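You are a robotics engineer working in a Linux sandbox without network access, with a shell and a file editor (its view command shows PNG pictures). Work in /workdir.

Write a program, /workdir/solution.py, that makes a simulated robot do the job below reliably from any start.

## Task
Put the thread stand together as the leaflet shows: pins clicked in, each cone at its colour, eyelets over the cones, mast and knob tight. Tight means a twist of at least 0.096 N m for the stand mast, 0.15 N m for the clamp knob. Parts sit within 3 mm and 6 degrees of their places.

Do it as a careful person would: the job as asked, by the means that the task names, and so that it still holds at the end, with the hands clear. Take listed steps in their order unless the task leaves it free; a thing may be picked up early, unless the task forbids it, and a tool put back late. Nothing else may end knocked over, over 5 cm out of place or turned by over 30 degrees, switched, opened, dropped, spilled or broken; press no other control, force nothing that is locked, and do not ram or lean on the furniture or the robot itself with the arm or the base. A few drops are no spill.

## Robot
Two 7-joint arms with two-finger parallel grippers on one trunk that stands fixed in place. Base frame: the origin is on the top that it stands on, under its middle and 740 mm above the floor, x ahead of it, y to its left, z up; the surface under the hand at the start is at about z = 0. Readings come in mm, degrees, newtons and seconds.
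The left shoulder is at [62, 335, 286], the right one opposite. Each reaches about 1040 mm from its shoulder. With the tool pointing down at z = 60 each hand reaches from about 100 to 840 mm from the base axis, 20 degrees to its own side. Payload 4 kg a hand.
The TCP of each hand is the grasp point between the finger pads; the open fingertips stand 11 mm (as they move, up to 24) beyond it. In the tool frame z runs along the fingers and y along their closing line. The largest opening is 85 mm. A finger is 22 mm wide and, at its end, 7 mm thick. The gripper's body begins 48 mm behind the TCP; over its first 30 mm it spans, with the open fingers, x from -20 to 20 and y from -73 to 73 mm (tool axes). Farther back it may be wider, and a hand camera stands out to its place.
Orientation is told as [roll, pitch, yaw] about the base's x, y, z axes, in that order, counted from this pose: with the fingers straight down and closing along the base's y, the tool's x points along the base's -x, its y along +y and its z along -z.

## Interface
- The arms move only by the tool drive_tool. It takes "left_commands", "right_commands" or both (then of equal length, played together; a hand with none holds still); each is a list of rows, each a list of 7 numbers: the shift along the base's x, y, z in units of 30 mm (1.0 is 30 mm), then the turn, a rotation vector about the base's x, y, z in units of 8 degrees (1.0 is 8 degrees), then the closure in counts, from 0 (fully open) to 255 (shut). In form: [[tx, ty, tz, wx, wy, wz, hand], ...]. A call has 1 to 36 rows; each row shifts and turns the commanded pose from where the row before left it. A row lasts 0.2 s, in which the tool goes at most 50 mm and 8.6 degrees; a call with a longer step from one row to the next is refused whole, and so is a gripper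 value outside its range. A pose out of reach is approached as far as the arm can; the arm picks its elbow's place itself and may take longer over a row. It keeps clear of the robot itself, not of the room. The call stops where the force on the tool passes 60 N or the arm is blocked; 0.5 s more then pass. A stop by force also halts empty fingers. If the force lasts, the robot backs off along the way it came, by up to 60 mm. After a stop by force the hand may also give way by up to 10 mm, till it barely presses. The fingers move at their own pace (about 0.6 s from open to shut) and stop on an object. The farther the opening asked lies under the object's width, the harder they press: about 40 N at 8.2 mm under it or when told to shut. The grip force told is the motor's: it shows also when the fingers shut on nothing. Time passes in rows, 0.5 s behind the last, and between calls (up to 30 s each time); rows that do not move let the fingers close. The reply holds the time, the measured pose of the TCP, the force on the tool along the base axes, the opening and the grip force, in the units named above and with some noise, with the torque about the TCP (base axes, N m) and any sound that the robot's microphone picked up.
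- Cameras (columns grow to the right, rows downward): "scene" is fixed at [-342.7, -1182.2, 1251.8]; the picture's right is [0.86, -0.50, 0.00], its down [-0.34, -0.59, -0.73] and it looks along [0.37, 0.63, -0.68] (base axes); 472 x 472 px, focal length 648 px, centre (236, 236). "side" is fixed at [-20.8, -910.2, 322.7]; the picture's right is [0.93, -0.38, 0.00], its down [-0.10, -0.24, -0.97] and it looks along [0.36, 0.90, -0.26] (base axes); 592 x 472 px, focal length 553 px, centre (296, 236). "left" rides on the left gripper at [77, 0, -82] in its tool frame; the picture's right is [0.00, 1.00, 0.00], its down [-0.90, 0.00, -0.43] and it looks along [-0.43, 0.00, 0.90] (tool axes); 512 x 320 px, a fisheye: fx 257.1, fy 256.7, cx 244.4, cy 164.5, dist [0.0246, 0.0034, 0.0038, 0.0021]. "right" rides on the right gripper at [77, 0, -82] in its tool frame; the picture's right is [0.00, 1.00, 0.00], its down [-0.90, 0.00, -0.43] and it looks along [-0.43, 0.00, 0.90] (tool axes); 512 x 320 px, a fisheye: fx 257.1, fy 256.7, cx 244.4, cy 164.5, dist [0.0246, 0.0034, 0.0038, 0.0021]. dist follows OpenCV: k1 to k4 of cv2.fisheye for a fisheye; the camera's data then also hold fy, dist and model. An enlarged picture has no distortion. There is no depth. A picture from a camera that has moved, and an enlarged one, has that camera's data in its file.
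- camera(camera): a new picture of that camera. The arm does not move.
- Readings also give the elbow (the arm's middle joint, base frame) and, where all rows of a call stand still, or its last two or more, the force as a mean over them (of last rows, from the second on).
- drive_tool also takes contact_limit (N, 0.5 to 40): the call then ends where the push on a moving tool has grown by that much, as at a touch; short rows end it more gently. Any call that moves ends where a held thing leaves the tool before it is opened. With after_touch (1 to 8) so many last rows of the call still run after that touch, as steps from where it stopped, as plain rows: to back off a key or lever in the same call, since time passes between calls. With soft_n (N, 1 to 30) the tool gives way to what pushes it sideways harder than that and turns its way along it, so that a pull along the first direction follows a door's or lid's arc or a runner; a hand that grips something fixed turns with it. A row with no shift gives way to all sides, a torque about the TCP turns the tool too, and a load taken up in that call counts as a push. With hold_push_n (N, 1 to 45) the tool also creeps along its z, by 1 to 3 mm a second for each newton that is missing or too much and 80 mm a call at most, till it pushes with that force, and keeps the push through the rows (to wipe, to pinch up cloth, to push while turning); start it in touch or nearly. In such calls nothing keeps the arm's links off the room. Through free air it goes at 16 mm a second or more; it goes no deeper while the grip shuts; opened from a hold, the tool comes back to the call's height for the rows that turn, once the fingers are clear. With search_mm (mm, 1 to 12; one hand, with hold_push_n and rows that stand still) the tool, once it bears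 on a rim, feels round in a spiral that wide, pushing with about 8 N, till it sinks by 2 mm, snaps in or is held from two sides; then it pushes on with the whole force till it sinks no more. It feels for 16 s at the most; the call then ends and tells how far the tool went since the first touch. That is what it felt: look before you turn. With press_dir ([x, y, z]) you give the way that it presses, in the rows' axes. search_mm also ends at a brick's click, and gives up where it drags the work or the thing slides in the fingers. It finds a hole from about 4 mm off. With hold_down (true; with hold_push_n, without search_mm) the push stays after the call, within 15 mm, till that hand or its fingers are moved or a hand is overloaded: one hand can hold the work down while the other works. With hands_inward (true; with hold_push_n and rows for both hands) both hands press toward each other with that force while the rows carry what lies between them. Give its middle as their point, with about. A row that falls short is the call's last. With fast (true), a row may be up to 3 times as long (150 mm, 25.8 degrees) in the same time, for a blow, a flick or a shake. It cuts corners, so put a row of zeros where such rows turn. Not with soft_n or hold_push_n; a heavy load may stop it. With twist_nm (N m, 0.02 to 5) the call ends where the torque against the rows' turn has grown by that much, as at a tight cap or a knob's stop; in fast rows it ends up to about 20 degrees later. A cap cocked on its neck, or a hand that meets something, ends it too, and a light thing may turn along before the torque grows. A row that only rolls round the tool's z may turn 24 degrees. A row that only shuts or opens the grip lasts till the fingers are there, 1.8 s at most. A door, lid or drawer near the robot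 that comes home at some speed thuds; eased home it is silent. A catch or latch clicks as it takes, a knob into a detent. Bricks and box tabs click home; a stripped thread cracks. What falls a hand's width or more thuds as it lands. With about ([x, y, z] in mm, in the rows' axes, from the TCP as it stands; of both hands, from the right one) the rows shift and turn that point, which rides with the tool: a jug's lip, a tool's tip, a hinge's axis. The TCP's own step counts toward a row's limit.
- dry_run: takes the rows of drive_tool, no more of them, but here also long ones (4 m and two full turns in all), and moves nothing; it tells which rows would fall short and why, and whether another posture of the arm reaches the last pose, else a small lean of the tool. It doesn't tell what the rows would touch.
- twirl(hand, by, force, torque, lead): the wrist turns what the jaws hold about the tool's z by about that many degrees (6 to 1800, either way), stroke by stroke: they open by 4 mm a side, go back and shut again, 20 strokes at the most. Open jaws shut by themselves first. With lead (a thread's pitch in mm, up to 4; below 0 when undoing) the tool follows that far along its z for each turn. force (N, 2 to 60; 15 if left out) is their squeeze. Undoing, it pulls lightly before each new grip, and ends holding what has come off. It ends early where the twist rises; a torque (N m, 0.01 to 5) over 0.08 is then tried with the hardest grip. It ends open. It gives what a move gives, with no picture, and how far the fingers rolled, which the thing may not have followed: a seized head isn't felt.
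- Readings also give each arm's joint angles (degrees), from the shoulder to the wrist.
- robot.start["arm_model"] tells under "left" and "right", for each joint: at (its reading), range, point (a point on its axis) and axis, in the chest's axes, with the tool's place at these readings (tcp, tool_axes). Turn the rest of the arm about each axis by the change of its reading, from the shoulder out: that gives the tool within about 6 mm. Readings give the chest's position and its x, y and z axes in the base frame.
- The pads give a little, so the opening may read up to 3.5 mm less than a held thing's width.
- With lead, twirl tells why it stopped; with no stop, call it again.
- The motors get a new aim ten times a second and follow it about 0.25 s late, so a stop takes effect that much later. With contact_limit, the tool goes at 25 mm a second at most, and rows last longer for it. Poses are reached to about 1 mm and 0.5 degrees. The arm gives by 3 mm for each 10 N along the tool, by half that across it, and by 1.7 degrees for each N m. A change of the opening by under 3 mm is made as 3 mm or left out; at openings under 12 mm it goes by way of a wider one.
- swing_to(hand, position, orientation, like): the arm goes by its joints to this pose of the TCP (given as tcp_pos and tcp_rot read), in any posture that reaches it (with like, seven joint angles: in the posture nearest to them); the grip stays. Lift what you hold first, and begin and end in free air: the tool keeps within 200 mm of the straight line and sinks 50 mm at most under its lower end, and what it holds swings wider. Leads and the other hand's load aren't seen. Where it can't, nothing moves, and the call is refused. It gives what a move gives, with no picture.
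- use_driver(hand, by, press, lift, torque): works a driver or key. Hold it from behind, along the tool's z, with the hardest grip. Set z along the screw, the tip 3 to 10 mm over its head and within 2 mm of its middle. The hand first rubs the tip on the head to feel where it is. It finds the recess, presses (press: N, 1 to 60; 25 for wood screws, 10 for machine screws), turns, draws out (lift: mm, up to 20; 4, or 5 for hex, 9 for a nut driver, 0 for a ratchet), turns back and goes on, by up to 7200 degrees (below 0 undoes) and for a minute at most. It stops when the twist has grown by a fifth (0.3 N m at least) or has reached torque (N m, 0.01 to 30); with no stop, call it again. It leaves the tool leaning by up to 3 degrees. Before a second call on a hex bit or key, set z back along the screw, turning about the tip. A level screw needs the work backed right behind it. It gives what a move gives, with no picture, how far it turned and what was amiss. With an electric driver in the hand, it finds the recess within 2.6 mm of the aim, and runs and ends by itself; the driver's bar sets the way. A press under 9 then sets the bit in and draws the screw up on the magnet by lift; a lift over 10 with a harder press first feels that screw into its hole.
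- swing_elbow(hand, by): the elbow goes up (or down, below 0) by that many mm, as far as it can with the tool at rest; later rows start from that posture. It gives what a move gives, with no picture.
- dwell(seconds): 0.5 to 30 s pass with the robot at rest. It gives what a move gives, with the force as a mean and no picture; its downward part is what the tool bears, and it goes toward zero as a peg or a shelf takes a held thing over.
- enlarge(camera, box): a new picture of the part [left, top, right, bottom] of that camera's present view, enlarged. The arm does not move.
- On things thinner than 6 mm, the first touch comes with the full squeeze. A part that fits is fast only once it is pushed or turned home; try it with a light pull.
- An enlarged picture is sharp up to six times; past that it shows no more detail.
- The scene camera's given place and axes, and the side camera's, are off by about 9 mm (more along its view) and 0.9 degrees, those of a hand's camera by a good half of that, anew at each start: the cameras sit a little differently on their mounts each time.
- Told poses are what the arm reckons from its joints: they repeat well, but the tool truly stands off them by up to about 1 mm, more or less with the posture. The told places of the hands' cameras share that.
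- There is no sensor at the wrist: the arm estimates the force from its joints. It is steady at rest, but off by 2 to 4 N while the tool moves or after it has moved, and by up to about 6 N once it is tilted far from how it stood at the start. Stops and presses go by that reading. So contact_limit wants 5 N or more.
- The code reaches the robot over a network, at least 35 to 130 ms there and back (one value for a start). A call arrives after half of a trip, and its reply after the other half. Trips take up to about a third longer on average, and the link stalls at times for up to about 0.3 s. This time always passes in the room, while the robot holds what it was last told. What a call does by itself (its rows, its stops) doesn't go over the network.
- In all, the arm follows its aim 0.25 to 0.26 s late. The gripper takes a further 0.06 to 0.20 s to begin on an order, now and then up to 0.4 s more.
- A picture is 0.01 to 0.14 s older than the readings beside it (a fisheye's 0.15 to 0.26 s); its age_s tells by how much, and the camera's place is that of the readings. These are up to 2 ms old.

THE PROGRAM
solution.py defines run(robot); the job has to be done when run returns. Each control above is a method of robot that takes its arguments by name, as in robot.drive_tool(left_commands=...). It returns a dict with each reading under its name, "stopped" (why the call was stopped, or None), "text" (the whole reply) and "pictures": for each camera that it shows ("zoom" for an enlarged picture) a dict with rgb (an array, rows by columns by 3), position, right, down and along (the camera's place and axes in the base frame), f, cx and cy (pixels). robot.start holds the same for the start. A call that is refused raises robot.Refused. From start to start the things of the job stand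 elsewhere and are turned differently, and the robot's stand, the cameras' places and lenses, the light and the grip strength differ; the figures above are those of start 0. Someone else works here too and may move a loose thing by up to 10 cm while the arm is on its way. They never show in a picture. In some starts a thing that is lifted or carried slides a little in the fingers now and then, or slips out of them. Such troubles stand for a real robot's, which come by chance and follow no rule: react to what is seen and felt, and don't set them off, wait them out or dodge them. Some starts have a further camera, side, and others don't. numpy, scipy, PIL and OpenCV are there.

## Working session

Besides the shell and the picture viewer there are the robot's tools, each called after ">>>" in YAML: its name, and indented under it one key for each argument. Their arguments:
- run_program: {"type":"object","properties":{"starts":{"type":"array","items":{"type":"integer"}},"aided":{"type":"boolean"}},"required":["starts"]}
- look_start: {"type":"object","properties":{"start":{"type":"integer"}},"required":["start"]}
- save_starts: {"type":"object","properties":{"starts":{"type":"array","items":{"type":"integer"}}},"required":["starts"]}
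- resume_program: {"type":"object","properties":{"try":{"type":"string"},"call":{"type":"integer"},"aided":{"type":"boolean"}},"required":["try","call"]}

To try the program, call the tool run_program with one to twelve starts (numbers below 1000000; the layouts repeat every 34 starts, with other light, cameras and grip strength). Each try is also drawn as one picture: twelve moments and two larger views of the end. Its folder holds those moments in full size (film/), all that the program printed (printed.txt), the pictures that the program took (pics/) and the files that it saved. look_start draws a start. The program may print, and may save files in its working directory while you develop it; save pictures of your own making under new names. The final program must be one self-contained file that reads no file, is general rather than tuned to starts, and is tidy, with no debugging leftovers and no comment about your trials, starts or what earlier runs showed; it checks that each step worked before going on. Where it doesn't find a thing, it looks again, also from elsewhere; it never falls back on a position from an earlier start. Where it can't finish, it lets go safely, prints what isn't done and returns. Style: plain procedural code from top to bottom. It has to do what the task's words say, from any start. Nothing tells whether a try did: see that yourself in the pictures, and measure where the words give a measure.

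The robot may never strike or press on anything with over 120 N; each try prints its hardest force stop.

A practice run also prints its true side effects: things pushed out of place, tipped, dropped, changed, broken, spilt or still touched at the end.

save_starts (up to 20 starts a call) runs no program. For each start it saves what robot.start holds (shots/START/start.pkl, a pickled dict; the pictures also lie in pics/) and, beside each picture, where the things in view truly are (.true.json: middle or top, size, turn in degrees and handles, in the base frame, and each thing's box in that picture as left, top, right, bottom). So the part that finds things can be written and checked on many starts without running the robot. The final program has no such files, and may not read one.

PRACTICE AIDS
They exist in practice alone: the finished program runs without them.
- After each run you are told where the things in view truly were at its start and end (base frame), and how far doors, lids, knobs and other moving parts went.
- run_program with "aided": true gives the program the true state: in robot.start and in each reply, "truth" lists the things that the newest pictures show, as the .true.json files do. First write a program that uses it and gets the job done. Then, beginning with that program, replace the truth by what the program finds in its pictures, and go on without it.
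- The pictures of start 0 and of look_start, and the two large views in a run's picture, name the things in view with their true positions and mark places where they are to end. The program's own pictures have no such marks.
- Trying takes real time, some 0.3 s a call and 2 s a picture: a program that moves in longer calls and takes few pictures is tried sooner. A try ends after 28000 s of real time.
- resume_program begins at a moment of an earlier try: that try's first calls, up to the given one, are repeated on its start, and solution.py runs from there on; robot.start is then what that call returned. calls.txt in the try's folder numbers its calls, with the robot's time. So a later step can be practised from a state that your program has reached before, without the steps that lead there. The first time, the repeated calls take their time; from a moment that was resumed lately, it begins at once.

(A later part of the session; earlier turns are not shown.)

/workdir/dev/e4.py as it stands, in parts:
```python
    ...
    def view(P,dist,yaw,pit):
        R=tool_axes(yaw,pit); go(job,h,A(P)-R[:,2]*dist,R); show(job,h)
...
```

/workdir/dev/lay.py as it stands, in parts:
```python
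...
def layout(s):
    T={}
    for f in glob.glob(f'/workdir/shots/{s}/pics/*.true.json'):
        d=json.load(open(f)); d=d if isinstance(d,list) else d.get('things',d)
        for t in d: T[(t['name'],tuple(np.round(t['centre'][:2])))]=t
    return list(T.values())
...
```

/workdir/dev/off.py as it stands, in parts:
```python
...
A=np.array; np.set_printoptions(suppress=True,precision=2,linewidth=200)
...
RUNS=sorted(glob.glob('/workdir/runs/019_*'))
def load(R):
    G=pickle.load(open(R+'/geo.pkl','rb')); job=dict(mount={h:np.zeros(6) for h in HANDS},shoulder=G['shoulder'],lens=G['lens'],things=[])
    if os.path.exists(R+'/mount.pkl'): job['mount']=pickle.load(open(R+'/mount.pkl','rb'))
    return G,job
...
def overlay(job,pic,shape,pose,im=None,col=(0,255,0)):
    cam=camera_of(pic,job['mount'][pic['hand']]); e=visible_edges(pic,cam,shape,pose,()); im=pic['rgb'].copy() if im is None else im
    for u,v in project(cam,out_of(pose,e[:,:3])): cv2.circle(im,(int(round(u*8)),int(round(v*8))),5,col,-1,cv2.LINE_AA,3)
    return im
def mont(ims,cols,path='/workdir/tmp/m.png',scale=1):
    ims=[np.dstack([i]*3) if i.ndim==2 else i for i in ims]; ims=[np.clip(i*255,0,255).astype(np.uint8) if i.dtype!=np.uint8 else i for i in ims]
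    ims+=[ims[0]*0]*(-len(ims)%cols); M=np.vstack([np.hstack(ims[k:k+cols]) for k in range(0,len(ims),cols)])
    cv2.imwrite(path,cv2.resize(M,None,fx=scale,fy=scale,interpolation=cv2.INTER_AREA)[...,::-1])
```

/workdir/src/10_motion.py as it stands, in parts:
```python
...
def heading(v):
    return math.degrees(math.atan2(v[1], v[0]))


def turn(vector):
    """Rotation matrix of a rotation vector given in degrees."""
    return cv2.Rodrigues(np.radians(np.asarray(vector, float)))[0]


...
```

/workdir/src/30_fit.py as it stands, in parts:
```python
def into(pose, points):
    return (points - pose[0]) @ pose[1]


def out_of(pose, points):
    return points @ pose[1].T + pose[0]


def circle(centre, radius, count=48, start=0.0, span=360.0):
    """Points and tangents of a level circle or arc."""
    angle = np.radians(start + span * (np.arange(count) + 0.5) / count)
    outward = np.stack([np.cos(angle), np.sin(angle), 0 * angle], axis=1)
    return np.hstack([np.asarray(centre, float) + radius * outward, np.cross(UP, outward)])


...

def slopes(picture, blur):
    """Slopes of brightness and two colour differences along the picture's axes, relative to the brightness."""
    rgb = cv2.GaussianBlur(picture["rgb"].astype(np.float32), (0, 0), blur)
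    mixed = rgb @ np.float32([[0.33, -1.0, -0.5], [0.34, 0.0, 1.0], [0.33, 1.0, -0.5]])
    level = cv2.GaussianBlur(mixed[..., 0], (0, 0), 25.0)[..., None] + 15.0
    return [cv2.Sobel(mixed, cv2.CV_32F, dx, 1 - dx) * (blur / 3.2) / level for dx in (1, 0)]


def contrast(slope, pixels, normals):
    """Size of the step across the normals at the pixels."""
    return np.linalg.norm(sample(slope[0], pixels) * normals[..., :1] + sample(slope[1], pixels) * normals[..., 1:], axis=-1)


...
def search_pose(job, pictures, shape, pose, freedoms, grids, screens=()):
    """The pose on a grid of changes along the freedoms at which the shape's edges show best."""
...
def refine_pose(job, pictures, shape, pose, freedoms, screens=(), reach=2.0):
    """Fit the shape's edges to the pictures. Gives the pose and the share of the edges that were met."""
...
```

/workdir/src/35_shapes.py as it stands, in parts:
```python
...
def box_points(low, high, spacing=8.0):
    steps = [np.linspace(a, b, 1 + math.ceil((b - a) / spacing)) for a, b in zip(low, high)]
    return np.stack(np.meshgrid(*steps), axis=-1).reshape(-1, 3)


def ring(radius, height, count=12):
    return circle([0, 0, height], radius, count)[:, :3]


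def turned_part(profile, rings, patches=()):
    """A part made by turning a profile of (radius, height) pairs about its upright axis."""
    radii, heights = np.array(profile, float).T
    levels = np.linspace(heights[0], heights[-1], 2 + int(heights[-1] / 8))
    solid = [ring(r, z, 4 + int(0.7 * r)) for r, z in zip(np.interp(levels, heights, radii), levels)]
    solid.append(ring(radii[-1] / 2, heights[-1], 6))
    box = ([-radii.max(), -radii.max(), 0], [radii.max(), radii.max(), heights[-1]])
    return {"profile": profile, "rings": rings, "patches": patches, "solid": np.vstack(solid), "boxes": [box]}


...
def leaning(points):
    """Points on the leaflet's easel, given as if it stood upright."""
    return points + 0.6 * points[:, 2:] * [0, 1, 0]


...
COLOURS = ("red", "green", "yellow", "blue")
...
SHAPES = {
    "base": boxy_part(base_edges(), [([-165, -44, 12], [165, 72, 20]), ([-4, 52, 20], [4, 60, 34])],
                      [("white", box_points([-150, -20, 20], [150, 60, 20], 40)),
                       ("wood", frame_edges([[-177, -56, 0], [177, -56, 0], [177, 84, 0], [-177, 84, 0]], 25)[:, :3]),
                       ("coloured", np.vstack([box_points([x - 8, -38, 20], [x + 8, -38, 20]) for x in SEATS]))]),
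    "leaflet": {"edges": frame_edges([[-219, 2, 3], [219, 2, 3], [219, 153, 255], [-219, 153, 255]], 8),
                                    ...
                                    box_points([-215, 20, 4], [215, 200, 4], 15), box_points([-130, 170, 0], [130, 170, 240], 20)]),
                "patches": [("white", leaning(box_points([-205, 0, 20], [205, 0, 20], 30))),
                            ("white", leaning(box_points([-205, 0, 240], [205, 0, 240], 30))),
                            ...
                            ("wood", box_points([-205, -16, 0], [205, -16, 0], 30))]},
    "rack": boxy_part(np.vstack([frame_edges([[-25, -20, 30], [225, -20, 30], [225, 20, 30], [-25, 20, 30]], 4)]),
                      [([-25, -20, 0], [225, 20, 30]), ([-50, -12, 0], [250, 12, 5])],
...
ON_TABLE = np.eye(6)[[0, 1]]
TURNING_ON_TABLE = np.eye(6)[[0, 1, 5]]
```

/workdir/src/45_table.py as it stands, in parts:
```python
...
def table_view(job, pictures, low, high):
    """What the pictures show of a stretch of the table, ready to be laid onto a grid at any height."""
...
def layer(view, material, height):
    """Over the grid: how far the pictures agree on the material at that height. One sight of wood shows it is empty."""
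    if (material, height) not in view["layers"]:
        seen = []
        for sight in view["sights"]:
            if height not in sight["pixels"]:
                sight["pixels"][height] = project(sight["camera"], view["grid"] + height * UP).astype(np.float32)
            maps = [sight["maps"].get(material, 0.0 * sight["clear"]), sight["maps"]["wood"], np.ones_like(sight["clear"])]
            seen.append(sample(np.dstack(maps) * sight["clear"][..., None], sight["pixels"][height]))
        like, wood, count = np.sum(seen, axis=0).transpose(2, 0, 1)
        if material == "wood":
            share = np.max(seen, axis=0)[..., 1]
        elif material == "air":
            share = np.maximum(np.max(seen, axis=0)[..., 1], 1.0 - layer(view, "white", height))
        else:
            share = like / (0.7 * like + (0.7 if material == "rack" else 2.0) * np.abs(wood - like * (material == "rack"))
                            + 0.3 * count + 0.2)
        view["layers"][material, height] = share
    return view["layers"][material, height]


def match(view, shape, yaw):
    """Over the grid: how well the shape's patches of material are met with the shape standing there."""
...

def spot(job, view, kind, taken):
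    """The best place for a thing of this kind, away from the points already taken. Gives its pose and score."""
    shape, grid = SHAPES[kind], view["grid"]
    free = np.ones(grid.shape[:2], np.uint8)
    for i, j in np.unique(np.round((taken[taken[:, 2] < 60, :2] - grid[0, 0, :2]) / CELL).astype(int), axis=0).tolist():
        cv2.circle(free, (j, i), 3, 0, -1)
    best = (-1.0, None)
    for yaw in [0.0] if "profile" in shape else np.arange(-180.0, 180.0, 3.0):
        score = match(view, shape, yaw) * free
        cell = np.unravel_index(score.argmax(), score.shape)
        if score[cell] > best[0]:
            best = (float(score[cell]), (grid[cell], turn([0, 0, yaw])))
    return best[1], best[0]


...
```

View /workdir/tmp/lay.png

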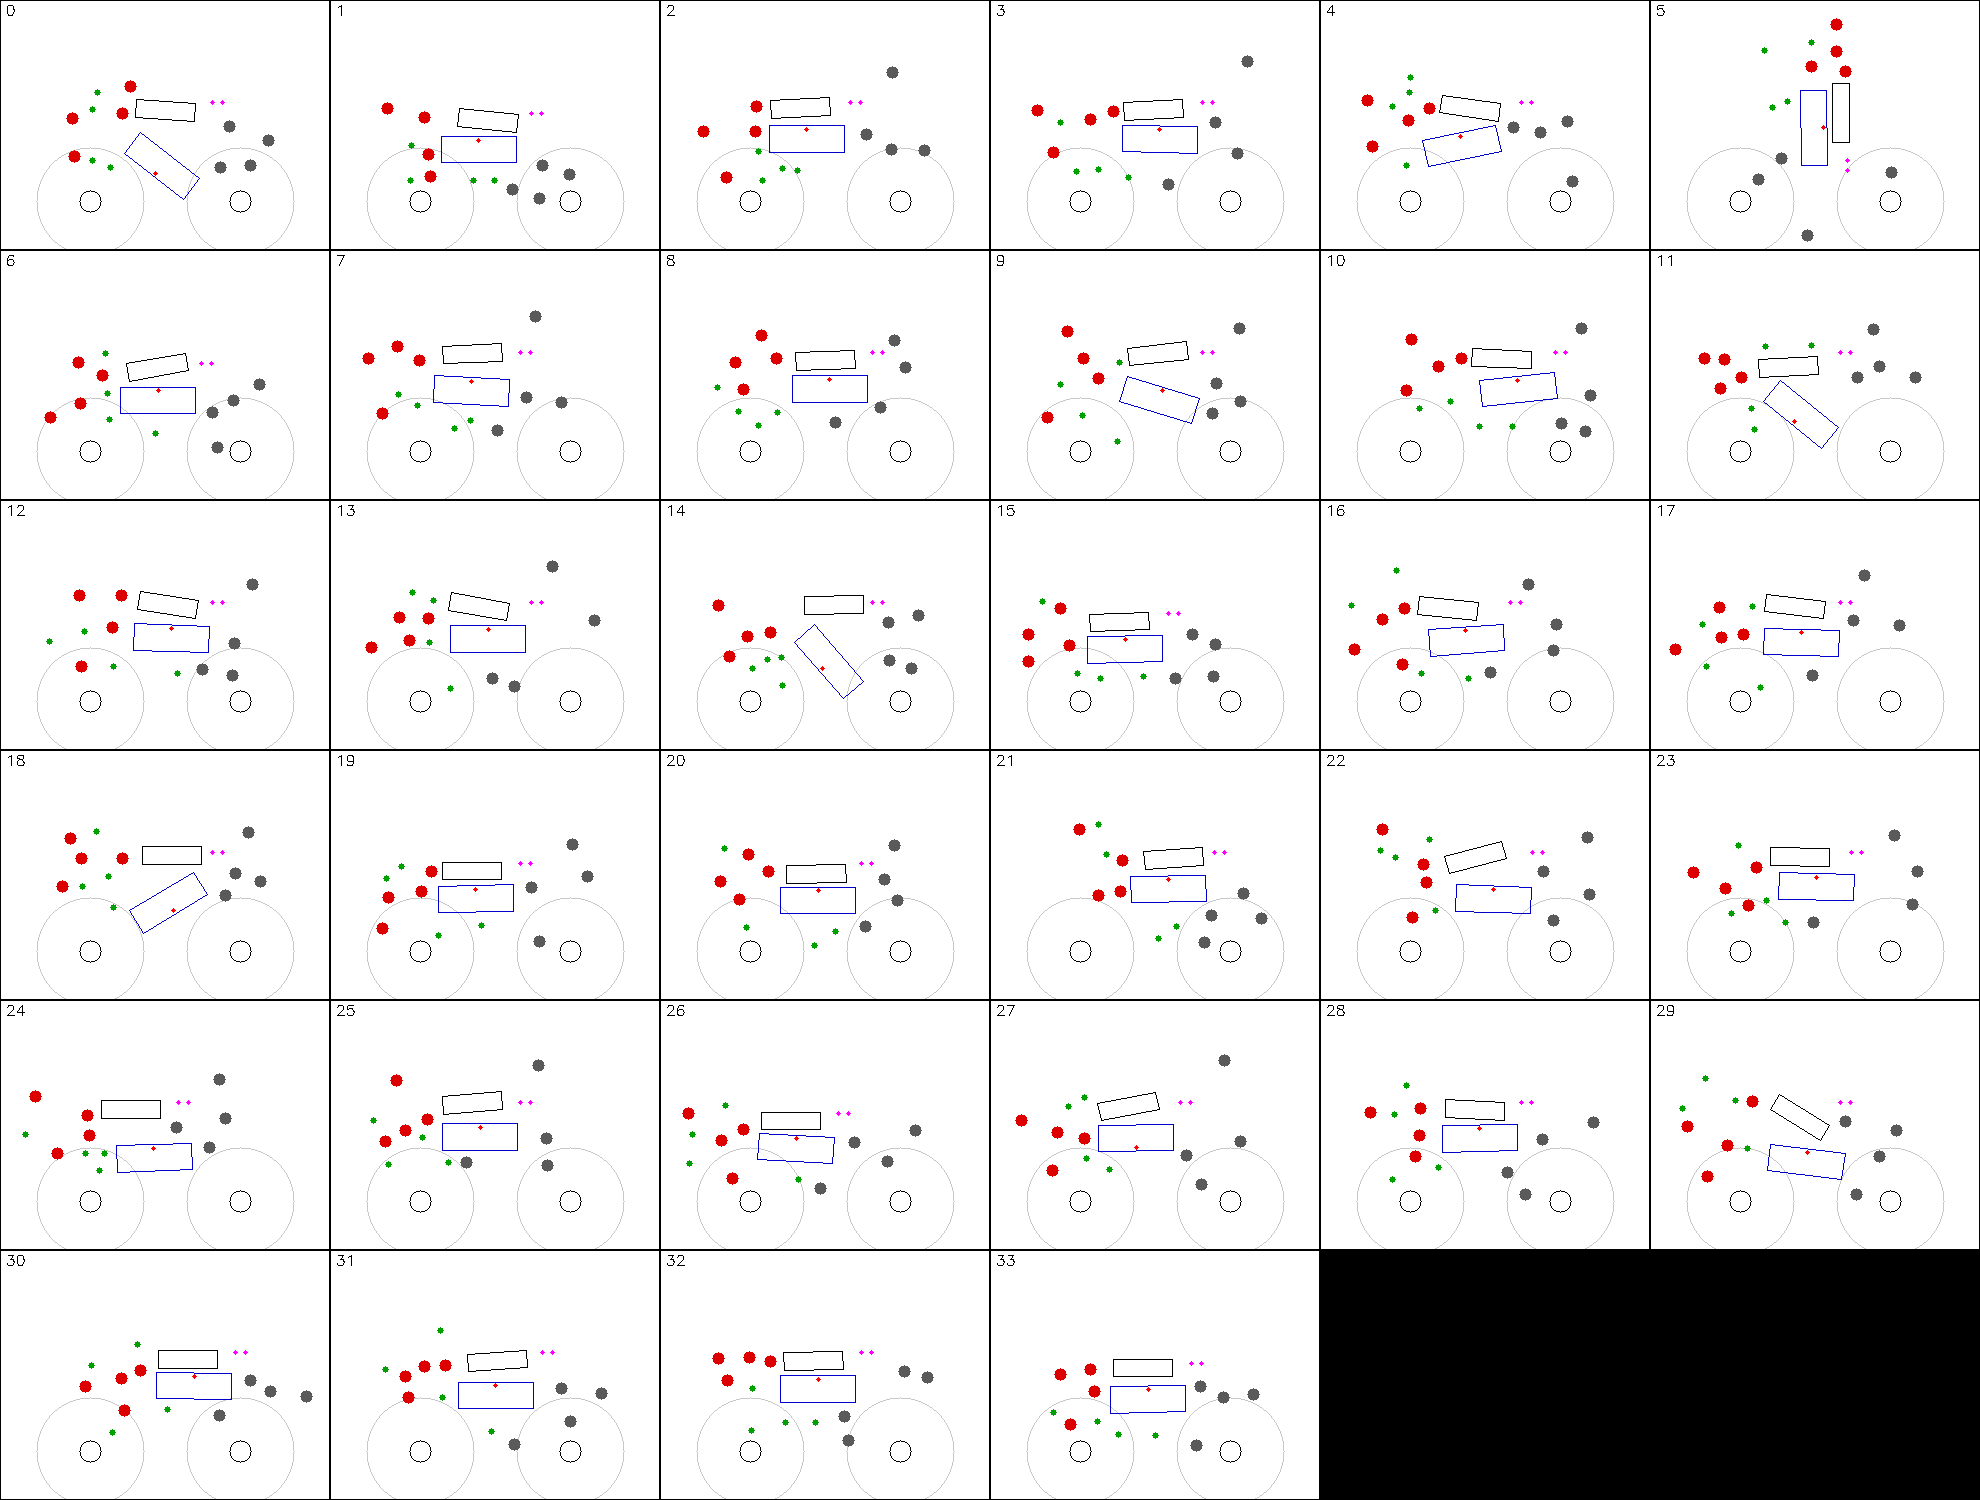

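```bash
cd /workdir && cat > dev/t5.py <<'E'
exec(open('/workdir/dev/off.py').read())
ims=[]
for R in RUNS:
    if R.split('start')[1] not in ('9','52','5'): continue
    G,job=load(R); P=[p for p in G['D'] if p['tag']=='survey']
    for i in (2,5,6,7): ims.append(P[i]['rgb'])
mont(ims,4,scale=0.9)
E
python3 dev/t5.py
```

```text
(no output)
```

View /workdir/tmp/m.png

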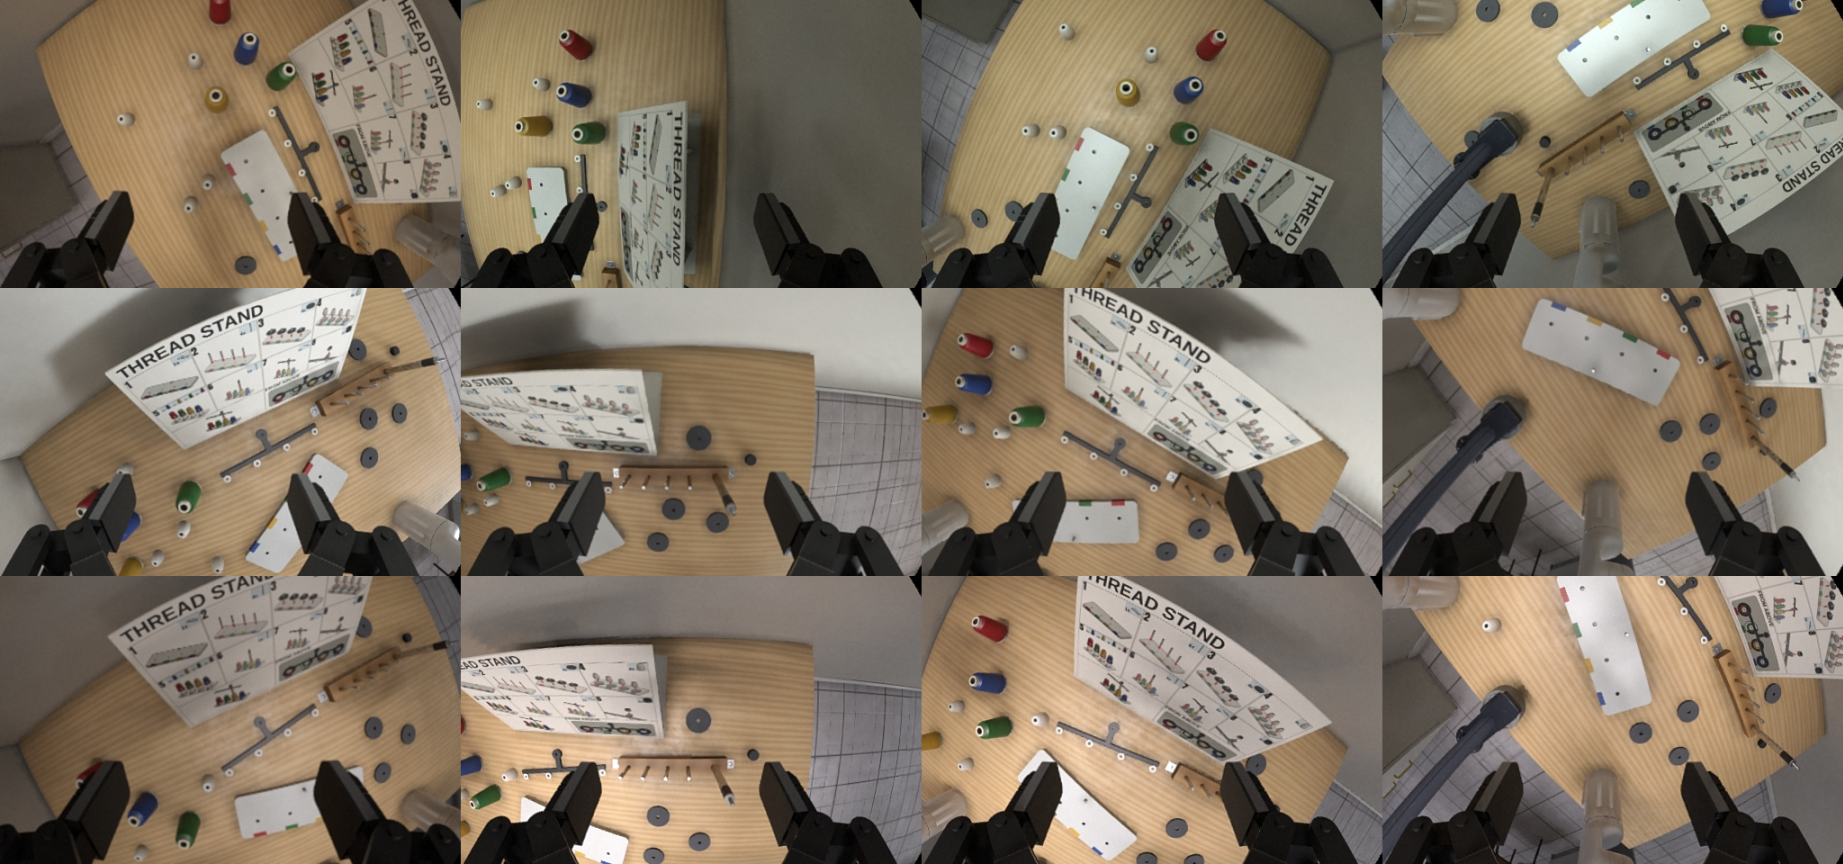

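```bash
cd /workdir && python3 - <<'E'
import re
p='src/35_shapes.py'; s=open(p).read()
a=s.index('                "patches": [("white", leaning'); b=s.index('    "rack": boxy_part')
s=s[:a]+'''                "patches": [("grey", leaning(box_points([-205, 0, 15], [205, 0, 15], 30))),
                            ("grey", leaning(box_points([-205, 0, 80], [205, 0, 240], 85))),
                            ("wood", box_points([-205, -12, 0], [205, -12, 0], 30)),
                            ("wood", box_points([-232, 0, 0], [-232, 60, 0], 20)),
                            ("wood", box_points([232, 0, 0], [232, 60, 0], 20))]},
'''+s[b:]
s=s.replace("    solid.append(ring(radii[-1] / 2, heights[-1], 6))\n","    solid += [ring(radii[-1] / 2, heights[-1], 6), ring(radii[0] / 3, 0, 6)]\n")
open(p,'w').write(s)
p='src/30_fit.py'; s=open(p).read()
a=s.index('def slopes('); b=s.index('def contrast(')
s=s[:a]+'''def slopes(picture, blur):
    """Slopes of brightness and two colour differences along the picture's axes, relative to the brightness."""
    blur, known = round(2.0 * blur) / 2.0, picture.setdefault("slopes", {})
    if blur not in known:
        rgb = cv2.GaussianBlur(picture["rgb"].astype(np.float32), (0, 0), blur)
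        mixed = rgb @ np.float32([[0.33, -1.0, -0.5], [0.34, 0.0, 1.0], [0.33, 1.0, -0.5]])
        level = cv2.blur(cv2.blur(mixed[..., 0], (61, 61)), (61, 61))[..., None] + 15.0
        known[blur] = [cv2.Sobel(mixed, cv2.CV_32F, dx, 1 - dx) * (blur / 3.2) / level for dx in (1, 0)]
    return known[blur]


'''+s[b:]
open(p,'w').write(s)
p='src/45_table.py'; s=open(p).read()
s=s.replace('''        elif material == "air":
            share = np.maximum(np.max(seen, axis=0)[..., 1], 1.0 - layer(view, "white", height))
''','')
s=s.replace('sight["maps"].get(material, 0.0 * sight["clear"])','sight["maps"][material]')
a=s.index('def spot(')
s=s[:a]+'''def likely_places(view, shape, taken, count):
    """The poses at which the shape's patches are best met, away from the points already taken, with their scores."""
    grid = view["grid"]
    free = np.ones(grid.shape[:2], np.uint8)
    for i, j in np.unique(np.round((taken[taken[:, 2] < 60, :2] - grid[0, 0, :2]) / CELL).astype(int), axis=0).tolist():
        cv2.circle(free, (j, i), 3, 0, -1)
    yaws = [0.0] if "profile" in shape else np.arange(-180.0, 180.0, 3.0)
    scores = np.array([match(view, shape, yaw) for yaw in yaws])
    best, places = scores.max(axis=0), []
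    for _ in range(count):
        i, j = np.unravel_index((best * free).argmax(), best.shape)
        places.append(((grid[i, j], turn([0, 0, yaws[scores[:, i, j].argmax()]])), float(best[i, j])))
        cv2.circle(free, (int(j), int(i)), 6, 0, -1)
    return [(pose, score) for pose, score in places if score > 0.7 * places[0][1]]


def fit_on_table(job, pictures, shape, pose, width):
    """Seek the shape's edges within a width round a pose and fit them. Gives the pose and the share of edges met."""
    freedoms = ON_TABLE if "profile" in shape else TURNING_ON_TABLE
    shifts = np.linspace(-width, width, 13)
    pose = search_pose(job, pictures, shape, pose, freedoms, [shifts, shifts, shifts[::2] / 3.0][:len(freedoms)])
    return refine_pose(job, pictures, shape, pose, freedoms, reach=1.0 + width / 6.0)


def spot(job, view, kind, taken):
    """Where a thing of this kind stands, and how sure that is (0 to 1)."""
    found = []
    for pose, score in likely_places(view, SHAPES[kind], taken, 4):
        pose, share = fit_on_table(job, view["pictures"], SHAPES[kind], pose, 15.0 if "cone" in kind else 9.0)
        found.append((pose, score * share))
    return max(found, key=lambda entry: entry[1])


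CELL = 4.0
'''
open(p,'w').write(s)
E
cat > dev/t4.py <<'E'
exec(open('/workdir/dev/off.py').read())
NAME={'pad':'felt pad','insert':'cone insert','bar':'guide bar','base':'stand base'}
ims=[]
for R in RUNS:
    G,job=load(R); P=[p for p in G['D'] if p['tag']=='survey']; t0=time.time(); out=[]
    v=table_view(job,P,(-200,-720),(940,720)); taken=np.vstack([ring(r,0,40)+c for r in (15,30,45) for c in ([0,0,0],[60,330,0],[60,-330,0])]); found=[]
    for kind,n in (('base',1),('leaflet',1),('rack',1),('bar',1),*[(c+' cone',1) for c in COLOURS],('pad',4),('insert',4),('knob',1)):
        sc=[]
        for k in range(n):
            p2,s=spot(job,v,kind,taken); sh=SHAPES[kind]
            found.append((kind,p2)); taken=np.vstack([taken,out_of(p2,sh['solid'])])
            c=out_of(p2,A({'bar':[0,-25.75,0],'base':[0,14,0]}.get(kind,[0,0,0.]))); TT=[A(t['centre']) for t in G['truth'] if t['name']==NAME.get(kind,'thread cone' if 'cone' in kind else 'spool pin' if kind=='rack' else '')]
            e=min([np.linalg.norm((c-t)[:2]) for t in TT],default=-1); sc.append(f'{s:.2f}/{e:.0f}')
        out.append(f"{kind[:4]} {' '.join(sc)} [{spot(job,v,kind,taken)[1]:.2f}]")
    F=dict(found); print(R[-7:],' | '.join(out),round(time.time()-t0,1)); print('      leaf',F['leaflet'][0],round(heading(F['leaflet'][1][:,0]),1),'in rack',into(F['rack'],F['leaflet'][0]),'rack',F['rack'][0],round(heading(F['rack'][1][:,0]),1),'knob',F['knob'][0])
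    for i in (2,6):
        im=P[i]['rgb'].copy()
        for kind,p in found: overlay(job,P[i],SHAPES[kind],p,im)
        ims.append(im)
mont(ims,4,scale=0.8)
E
python3 dev/t4.py
```

```text
_start0 base 0.77/1 [0.19] | leaf 0.65/-1 [0.36] | rack 0.51/0 [0.27] | bar 0.65/1 [0.23] | red  0.76/1 [0.14] | gree 0.78/1 [0.15] | yell 0.83/1 [0.24] | blue 0.79/1 [0.12] | pad 0.86/0 0.84/1 0.78/1 0.76/0 [0.46] | inse 0.91/1 0.89/1 0.81/1 0.77/0 [0.29] | knob 0.73/-1 [0.45] 16.0
      leaf [ 566.44 -153.15    0.  ] -88.9 in rack [-56.88  71.35   0.  ] rack [ 495.03 -209.95    0.  ] -90.1 knob [ 432.42 -455.08    0.  ]
start15 base 0.83/2 [0.17] | leaf 0.67/-1 [0.32] | rack 0.59/2 [0.24] | bar 0.70/2 [0.24] | red  0.84/1 [0.19] | gree 0.86/1 [0.13] | yell 0.79/2 [0.26] | blue 0.87/1 [0.16] | pad 1.00/2 1.00/2 0.98/2 0.95/2 [0.27] | inse 0.93/2 0.91/2 0.91/1 0.77/1 [0.21] | knob 0.39/-1 [0.30] 14.5
      leaf [483.25 157.26   0.  ] -92.9 in rack [-219.32   38.51    0.  ] rack [445.04 -62.11   0.  ] -89.9 knob [  26.48 -534.22    0.  ]
start29 base 0.77/1 [0.15] | leaf 0.57/-1 [0.50] | rack 0.57/2 [0.22] | bar 0.69/1 [0.25] | red  0.82/2 [0.27] | gree 0.84/2 [0.13] | yell 0.86/1 [0.27] | blue 0.82/2 [0.17] | pad 0.98/1 0.97/2 0.97/2 0.94/1 [0.28] | inse 0.92/1 0.83/3 0.76/1 0.66/1 [0.22] | knob 0.97/-1 [0.28] 14.8
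      leaf [579.32 102.15   0.  ] -88.8 in rack [-211.27   82.79    0.  ] rack [ 496.54 -109.13    0.  ] -90.0 knob [ 267.1  -376.08    0.  ]
start30 base 0.73/0 [0.16] | leaf 0.66/-1 [0.55] | rack 0.63/1 [0.20] | bar 0.72/1 [0.19] | red  0.87/1 [0.15] | gree 0.88/0 [0.08] | yell 0.90/2 [0.13] | blue 0.82/1 [0.10] | pad 0.97/1 0.96/1 0.93/1 0.90/1 [0.25] | inse 0.92/1 0.90/1 0.89/1 0.87/1 [0.29] | knob 0.98/-1 [0.30] 14.6
      leaf [ 536.57 -186.56    0.  ] -87.6 in rack [-123.3    41.87    0.  ] rack [ 494.44 -309.77    0.  ] -90.1 knob [ 237.15 -387.23    0.  ]
start35 base 0.77/2 [0.15] | leaf 0.70/-1 [0.36] | rack 0.65/2 [0.19] | bar 0.79/2 [0.24] | red  0.83/2 [0.19] | gree 0.84/3 [0.13] | yell 0.88/3 [0.23] | blue 0.79/2 [0.12] | pad 1.00/2 0.99/2 0.96/2 0.95/2 [0.24] | inse 0.93/2 0.89/2 0.89/3 0.77/3 [0.23] | knob 0.97/-1 [0.36] 14.2
      leaf [499.27 -47.28   0.  ] -92.7 in rack [-112.14   52.47    0.  ] rack [ 446.55 -159.3     0.  ] -90.1 knob [ 359.36 -296.24    0.  ]
_start5 base 0.81/1 [0.19] | leaf 0.70/-1 [0.34] | rack 0.75/2 [0.31] | bar 0.75/2 [0.20] | red  0.84/1 [0.16] | gree 0.86/2 [0.11] | yell 0.76/1 [0.11] | blue 0.86/2 [0.10] | pad 1.00/2 0.96/2 0.48/3 0.47/2 [0.29] | inse 0.91/1 0.86/1 0.86/1 0.86/2 [0.32] | knob 0.94/-1 [0.35] 14.8
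      leaf [ 461.06 -185.87    0.  ] 179.4 in rack [-219.56   39.65    0.  ] rack [ 241.47 -146.4     0.  ] -180.0 knob [ 72.32 -85.13   0.  ]
start52 base 0.90/1 [0.15] | leaf 0.64/-1 [0.32] | rack 0.60/1 [0.21] | bar 0.80/1 [0.22] | red  0.84/2 [0.17] | gree 0.88/2 [0.11] | yell 0.81/3 [0.22] | blue 0.83/1 [0.10] | pad 1.02/0 0.99/2 0.95/1 0.80/2 [0.26] | inse 0.98/2 0.94/1 0.93/1 0.86/2 [0.33] | knob 0.84/-1 [0.26] 15.2
      leaf [549.58 -70.79   0.  ] -92.3 in rack [-138.6    54.28    0.  ] rack [ 494.43 -209.05    0.  ] -90.4 knob [ 528.87 -490.61    0.  ]
_start9 base 0.81/0 [0.14] | leaf 0.61/-1 [0.57] | rack 0.62/0 [0.12] | bar 0.79/1 [0.26] | red  0.81/0 [0.20] | gree 0.89/1 [0.09] | yell 0.81/1 [0.22] | blue 0.83/1 [0.12] | pad 0.98/1 0.98/1 0.97/0 0.74/1 [0.32] | inse 0.96/1 0.94/1 0.93/1 0.91/1 [0.28] | knob 0.83/-1 [0.35] 15.1
      leaf [567.39 -90.22   0.  ] -91.4 in rack [-119.59   72.25    0.  ] rack [ 494.93 -209.69    0.  ] -90.1 knob [ 517.52 -501.17    0.  ]
```

```bash
cd /workdir
grep -h -E "park|survey|cal " runs/019_start0/log.txt runs/019_start5/log.txt | sed -E 's/F \[.*q \[/q [/' | cut -c1-150 | head -44; python3 - <<'E'
import pickle,numpy as np
for s in range(34):
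    st=pickle.load(open(f'/workdir/shots/{s}/start.pkl','rb'))
    if s%3==0 or s==5: print(s,np.round(st['left_tcp_pos']),np.round(st['right_tcp_pos']),np.round(st['left_joint angles']),np.round(st['right_joint angles']))
print(st['arm_model']['left'])
E
grep -h -o -E "stopped[^']*" runs/*/log.txt | sort | uniq -c | sort -rn | head -12
```

```text
park t 9.7 [359.4, 329.8, 480.0] [0.1, 0.0, 179.9] q [13, 0, 13, 75, 0, 105, 0] 
park t 17.0 [360.3, -329.9, 479.7] [0.2, 0.1, 179.9] q [-29, 0, -29, 74, 0, 105, 0] 
survey t 18.3 [359.7, 330.6, 430.5] [0.1, 0.0, 179.9] q [13, -2, 12, 86, 0, 96, 0] 
survey t 20.7 [600.5, 330.0, 429.8] [-0.1, 19.8, -179.8] q [11, 17, 17, 67, -6, 76, 4] 
survey t 23.3 [560.0, 60.0, 430.5] [0.0, 20.0, 151.7] q [31, 20, 5, 61, -2, 77, 1] 
survey t 26.3 [260.3, 40.4, 430.0] [0.0, 0.1, 124.7] q [48, 5, -8, 78, 0, 96, 0] 
survey t 30.7 [360.3, -330.3, 429.5] [0.2, 0.1, 180.0] q [-30, -1, -28, 85, 0, 95, 1] 
survey t 33.1 [600.3, -330.3, 429.7] [0.0, 20.0, -180.0] q [-21, 19, -32, 66, 13, 76, -9] 
survey t 35.7 [560.2, -60.2, 430.0] [0.1, 19.9, -151.4] q [6, 25, -39, 60, 20, 80, -12] 
survey t 38.7 [260.3, -40.3, 429.2] [-0.2, 0.1, -124.7] q [13, 9, -51, 77, 7, 96, -7] 
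cal t 45.0 [216.3, 14.6, 320.5] [0.0, -0.1, 116.5] q [54, 6, -9, 96, 1, 76, -1] 
cal t 48.2 [259.4, 69.3, 281.5] [0.2, 0.1, 36.5] q [41, 5, -12, 106, 1, 68, 89] 
cal t 50.2 [172.4, -41.6, 169.5] [-0.2, -0.1, 36.6] q [59, 21, -17, 109, 8, 50, 61] 
cal t 53.5 [215.4, 13.8, 149.5] [-0.2, -0.1, 116.2] q [65, 18, 2, 117, 0, 44, 1] 
cal t 55.2 [247.1, -49.5, 195.7] [0.0, -22.1, 116.1] q [66, 37, 4, 78, -2, 86, 2] 
cal t 59.0 [258.3, 69.6, 169.2] [0.0, 0.0, -163.7] q [71, 13, 22, 120, -7, 46, -60] 
cal t 61.0 [172.1, -41.5, 279.2] [-0.3, -0.2, -163.8] q [88, 13, 19, 97, -4, 70, -83] 
cal t 64.7 [183.2, 79.1, 289.1] [-0.2, 14.9, 116.2] q [90, -14, 19, 123, 8, 55, -10] 
cal t 71.4 [215.9, 13.5, 319.8] [0.1, -0.1, -114.4] q [23, 17, -55, 92, 14, 78, -14] 
cal t 74.6 [259.7, 68.8, 279.7] [0.0, -0.2, 165.7] q [40, 23, -33, 85, 13, 74, -89] 
cal t 76.6 [173.3, -41.9, 170.1] [-0.1, -0.2, 165.7] q [39, 14, -34, 121, 11, 46, -94] 
cal t 79.8 [216.7, 13.8, 150.5] [0.0, -0.1, -114.2] q [29, 30, -50, 111, 30, 52, -29] 
cal t 81.5 [245.7, 78.0, 196.3] [0.1, -21.9, -114.4] q [49, 44, -30, 71, 16, 91, -14] 
cal t 85.3 [259.7, 68.2, 170.0] [0.0, 0.0, -34.4] q [29, 37, -53, 97, 33, 62, 51] 
cal t 87.5 [173.8, -42.1, 279.6] [0.0, 0.0, -34.4] q [3, 11, -74, 107, 12, 69, 63] 
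cal t 91.1 [186.4, -52.2, 290.4] [-0.1, 15.0, -114.2] q [-14, -21, -55, 119, -26, 61, 35] 
park t 9.7 [359.9, 329.4, 480.6] [-0.2, -0.1, -180.0] q [13, 0, 13, 75, 0, 105, 0] 
park t 16.7 [359.5, -329.8, 480.4] [0.0, 0.1, -179.8] q [-20, 0, -20, 74, 0, 105, 0] 
survey t 18.0 [359.3, 329.4, 430.8] [-0.2, -0.1, 180.0] q [13, -2, 12, 85, 0, 96, 0] 
survey t 20.4 [600.2, 329.4, 430.5] [0.0, 19.8, -179.9] q [12, 17, 18, 67, -7, 76, 4] 
survey t 23.0 [559.8, 59.2, 430.0] [-0.1, 19.8, 151.6] q [31, 21, 6, 61, -2, 78, 1] 
survey t 26.0 [259.8, 39.8, 430.8] [-0.3, 0.0, 124.5] q [48, 5, -7, 77, 1, 96, 0] 
survey t 30.4 [359.9, -329.6, 430.0] [0.0, 0.1, -179.8] q [-20, -1, -19, 85, 0, 96, 1] 
survey t 32.8 [599.6, -329.9, 430.5] [-0.1, 20.0, 180.0] q [-16, 18, -24, 66, 9, 76, -6] 
survey t 35.3 [560.0, -60.3, 430.4] [0.0, 20.0, -151.8] q [10, 23, -31, 60, 15, 79, -9] 
survey t 38.3 [259.9, -40.7, 430.3] [0.0, 0.2, -124.6] q [19, 8, -43, 77, 5, 96, -5] 
cal t 44.7 [382.3, 4.9, 321.1] [-0.1, 0.0, 134.8] q [46, 20, 2, 78, 0, 80, 0] 
cal t 47.9 [312.4, 3.9, 281.5] [-0.1, -0.2, 55.0] q [40, 16, -15, 92, 5, 71, 67] 
cal t 49.9 [453.4, 6.2, 169.8] [-0.1, 0.2, 55.0] q [32, 34, -10, 85, 6, 60, 80] 
cal t 53.1 [383.1, 4.5, 150.5] [0.3, 0.1, 134.8] q [51, 29, 10, 98, -6, 52, 6] 
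cal t 55.0 [433.3, -44.9, 196.1] [0.2, -21.9, 134.5] q [48, 52, 10, 47, -6, 101, 4] 
cal t 58.8 [313.1, 4.0, 169.7] [0.0, 0.0, -145.3] q [73, 24, 29, 105, -14, 53, -72] 
cal t 60.8 [453.6, 6.2, 279.4] [0.0, 0.0, -145.4] q [57, 30, 31, 74, -15, 79, -61] 
cal t 64.4 [332.1, 56.5, 290.1] [-0.1, 15.3, 134.9] q [61, 1, 16, 110, 0, 52, 0] 
0 [363.  98. 348.] [ 407. -214.  347.] [ 25.  10. -15.  88.   3.  82. 140.] [-35.  20. -72.  90.  19.  85. 141.]
3 [429. 167. 246.] [ 434. -152.  294.] [ -4.  21. -38.  98.  14.  66. 142.] [ -2.  19. -37.  90.  12.  75. 143.]
5 [368.  78. 348.] [ 395. -236.  339.] [ 25.  13. -18.  85.   4.  83. 137.] [-25.   9. -47.  94.   7.  80. 157.]
6 [440. 133. 268.] [ 430. -163.  288.] [  2.  22. -36.  91.  14.  71. 140.] [ -9.  20. -45.  92.  15.  74. 141.]
9 [437. 141. 258.] [ 426. -174.  339.] [  2.  22. -35.  93.  13.  69. 141.] [-11.  17. -46.  86.  12.  82. 145.]
12 [434. 151. 268.] [ 461. -289.  277.] [ -2.  21. -39.  93.  14.  71. 141.] [-43.  40. -86.  93.  40.  84. 134.]
15 [479. 580. 260.] [375. -35. 276.] [ -16.   27.   24.   81.  -11.   74. -139.] [ 38.  19.  -7.  90.   2.  72. 135.]
18 [431. 160. 338.] [ 491. -233.  267.] [ -4.  17. -39.  84.  11.  82. 145.] [-25.  32. -61.  88.  29.  77. 141.]
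21 [444. 121. 278.] [ 522. -282.  244.] [  5.  23. -33.  88.  13.  73. 140.] [-28.  36. -58.  86.  31.  75. 147.]
24 [473. 442. 302.] [457. -49. 249.] [   9.   18.   34.   88.  -10.   77. -154.] [ 21.  29. -22.  82.  11.  72. 136.]
27 [431. 331. 344.] [372. -55. 334.] [-55.  35. -94.  89.  35.  93. 142.] [ 32.  15. -13.  84.   4.  81. 135.]
30 [375.  30. 272.] [ 517. -394.  276.] [ 40.  19.  -5.  90.   2.  71. 135.] [  29.   30.   61.   86.  -27.   79. -147.]
33 [443. 124. 280.] [ 423. -181.  341.] [  2.  23. -39.  88.  15.  74. 138.] [-20.  20. -59.  86.  17.  84. 141.]
{'at': [1.57, 23.31, -38.83, 87.9, 14.95, 74.06, 137.73], 'range': [[-175.0, 175.0], [-126.0, 126.0], [-175.0, 175.0], [2.0, 145.0], [-175.0, 175.0], [-117.0, 117.0], [-175.0, 175.0]], 'point': [[60.0, 330.0, -128.3], [60.1, 335.4, 0.0], [143.5, 339.5, 193.2], [222.9, 332.3, 388.0], [367.5, 192.8, 332.4], [442.9, 124.2, 303.4], [442.8, 124.0, 135.9]], 'axis': [[0.0, 0.0, -1.0], [0.0273, 0.9996, 0.0], [0.3955, -0.0108, 0.9184], [0.5969, 0.763, -0.2481], [0.7121, -0.6463, -0.2743], [0.6721, 0.7405, 0.0], [0.0002, -0.0002, -1.0]], 'slides': [False, False, False, False, False, False, False], 'tcp': [442.8, 124.0, -6.1], 'tool_axes': [[-1.0, -0.0008, -0.0002], [-0.0008, 1.0, -0.0002], [0.0002, -0.0002, -1.0]]}
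     18 stopped
      5 stopped: the twist at the wrist rose to the torque asked for
      4 stopped in row 23 (left hand): the force on the tool changed by as much as was asked; the commanded pose now lies on the row
      3 stopped in row 3 (left hand): the force on the tool changed by as much as was asked; the commanded pose now lies on the row
      2 stopped in row 6 (right hand): the force on the tool changed by as much as was asked; the commanded pose now lies on the row
      2 stopped in row 4 (right hand): it sank and bears again, or is held from two sides; the commanded pose is now the measured one
      2 stopped in row 3 (right hand): the force on the tool changed by as much as was asked; the commanded pose now lies on the row
      2 stopped in row 15 (left hand): the force on the tool changed by as much as was asked; the commanded pose now lies on the row
      2 stopped in row 10 (right hand): the force on the tool changed by as much as was asked; the commanded pose now lies on the row
      1 stopped in row 8 (left hand): the force on the tool changed by as much as was asked; the commanded pose now lies on the row
      1 stopped in row 7 (right hand): the force on the tool changed by as much as was asked; the commanded pose now lies on the row
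      1 stopped in row 4 (right hand): the force on the tool changed by as much as was asked; the commanded pose now lies on the row
```

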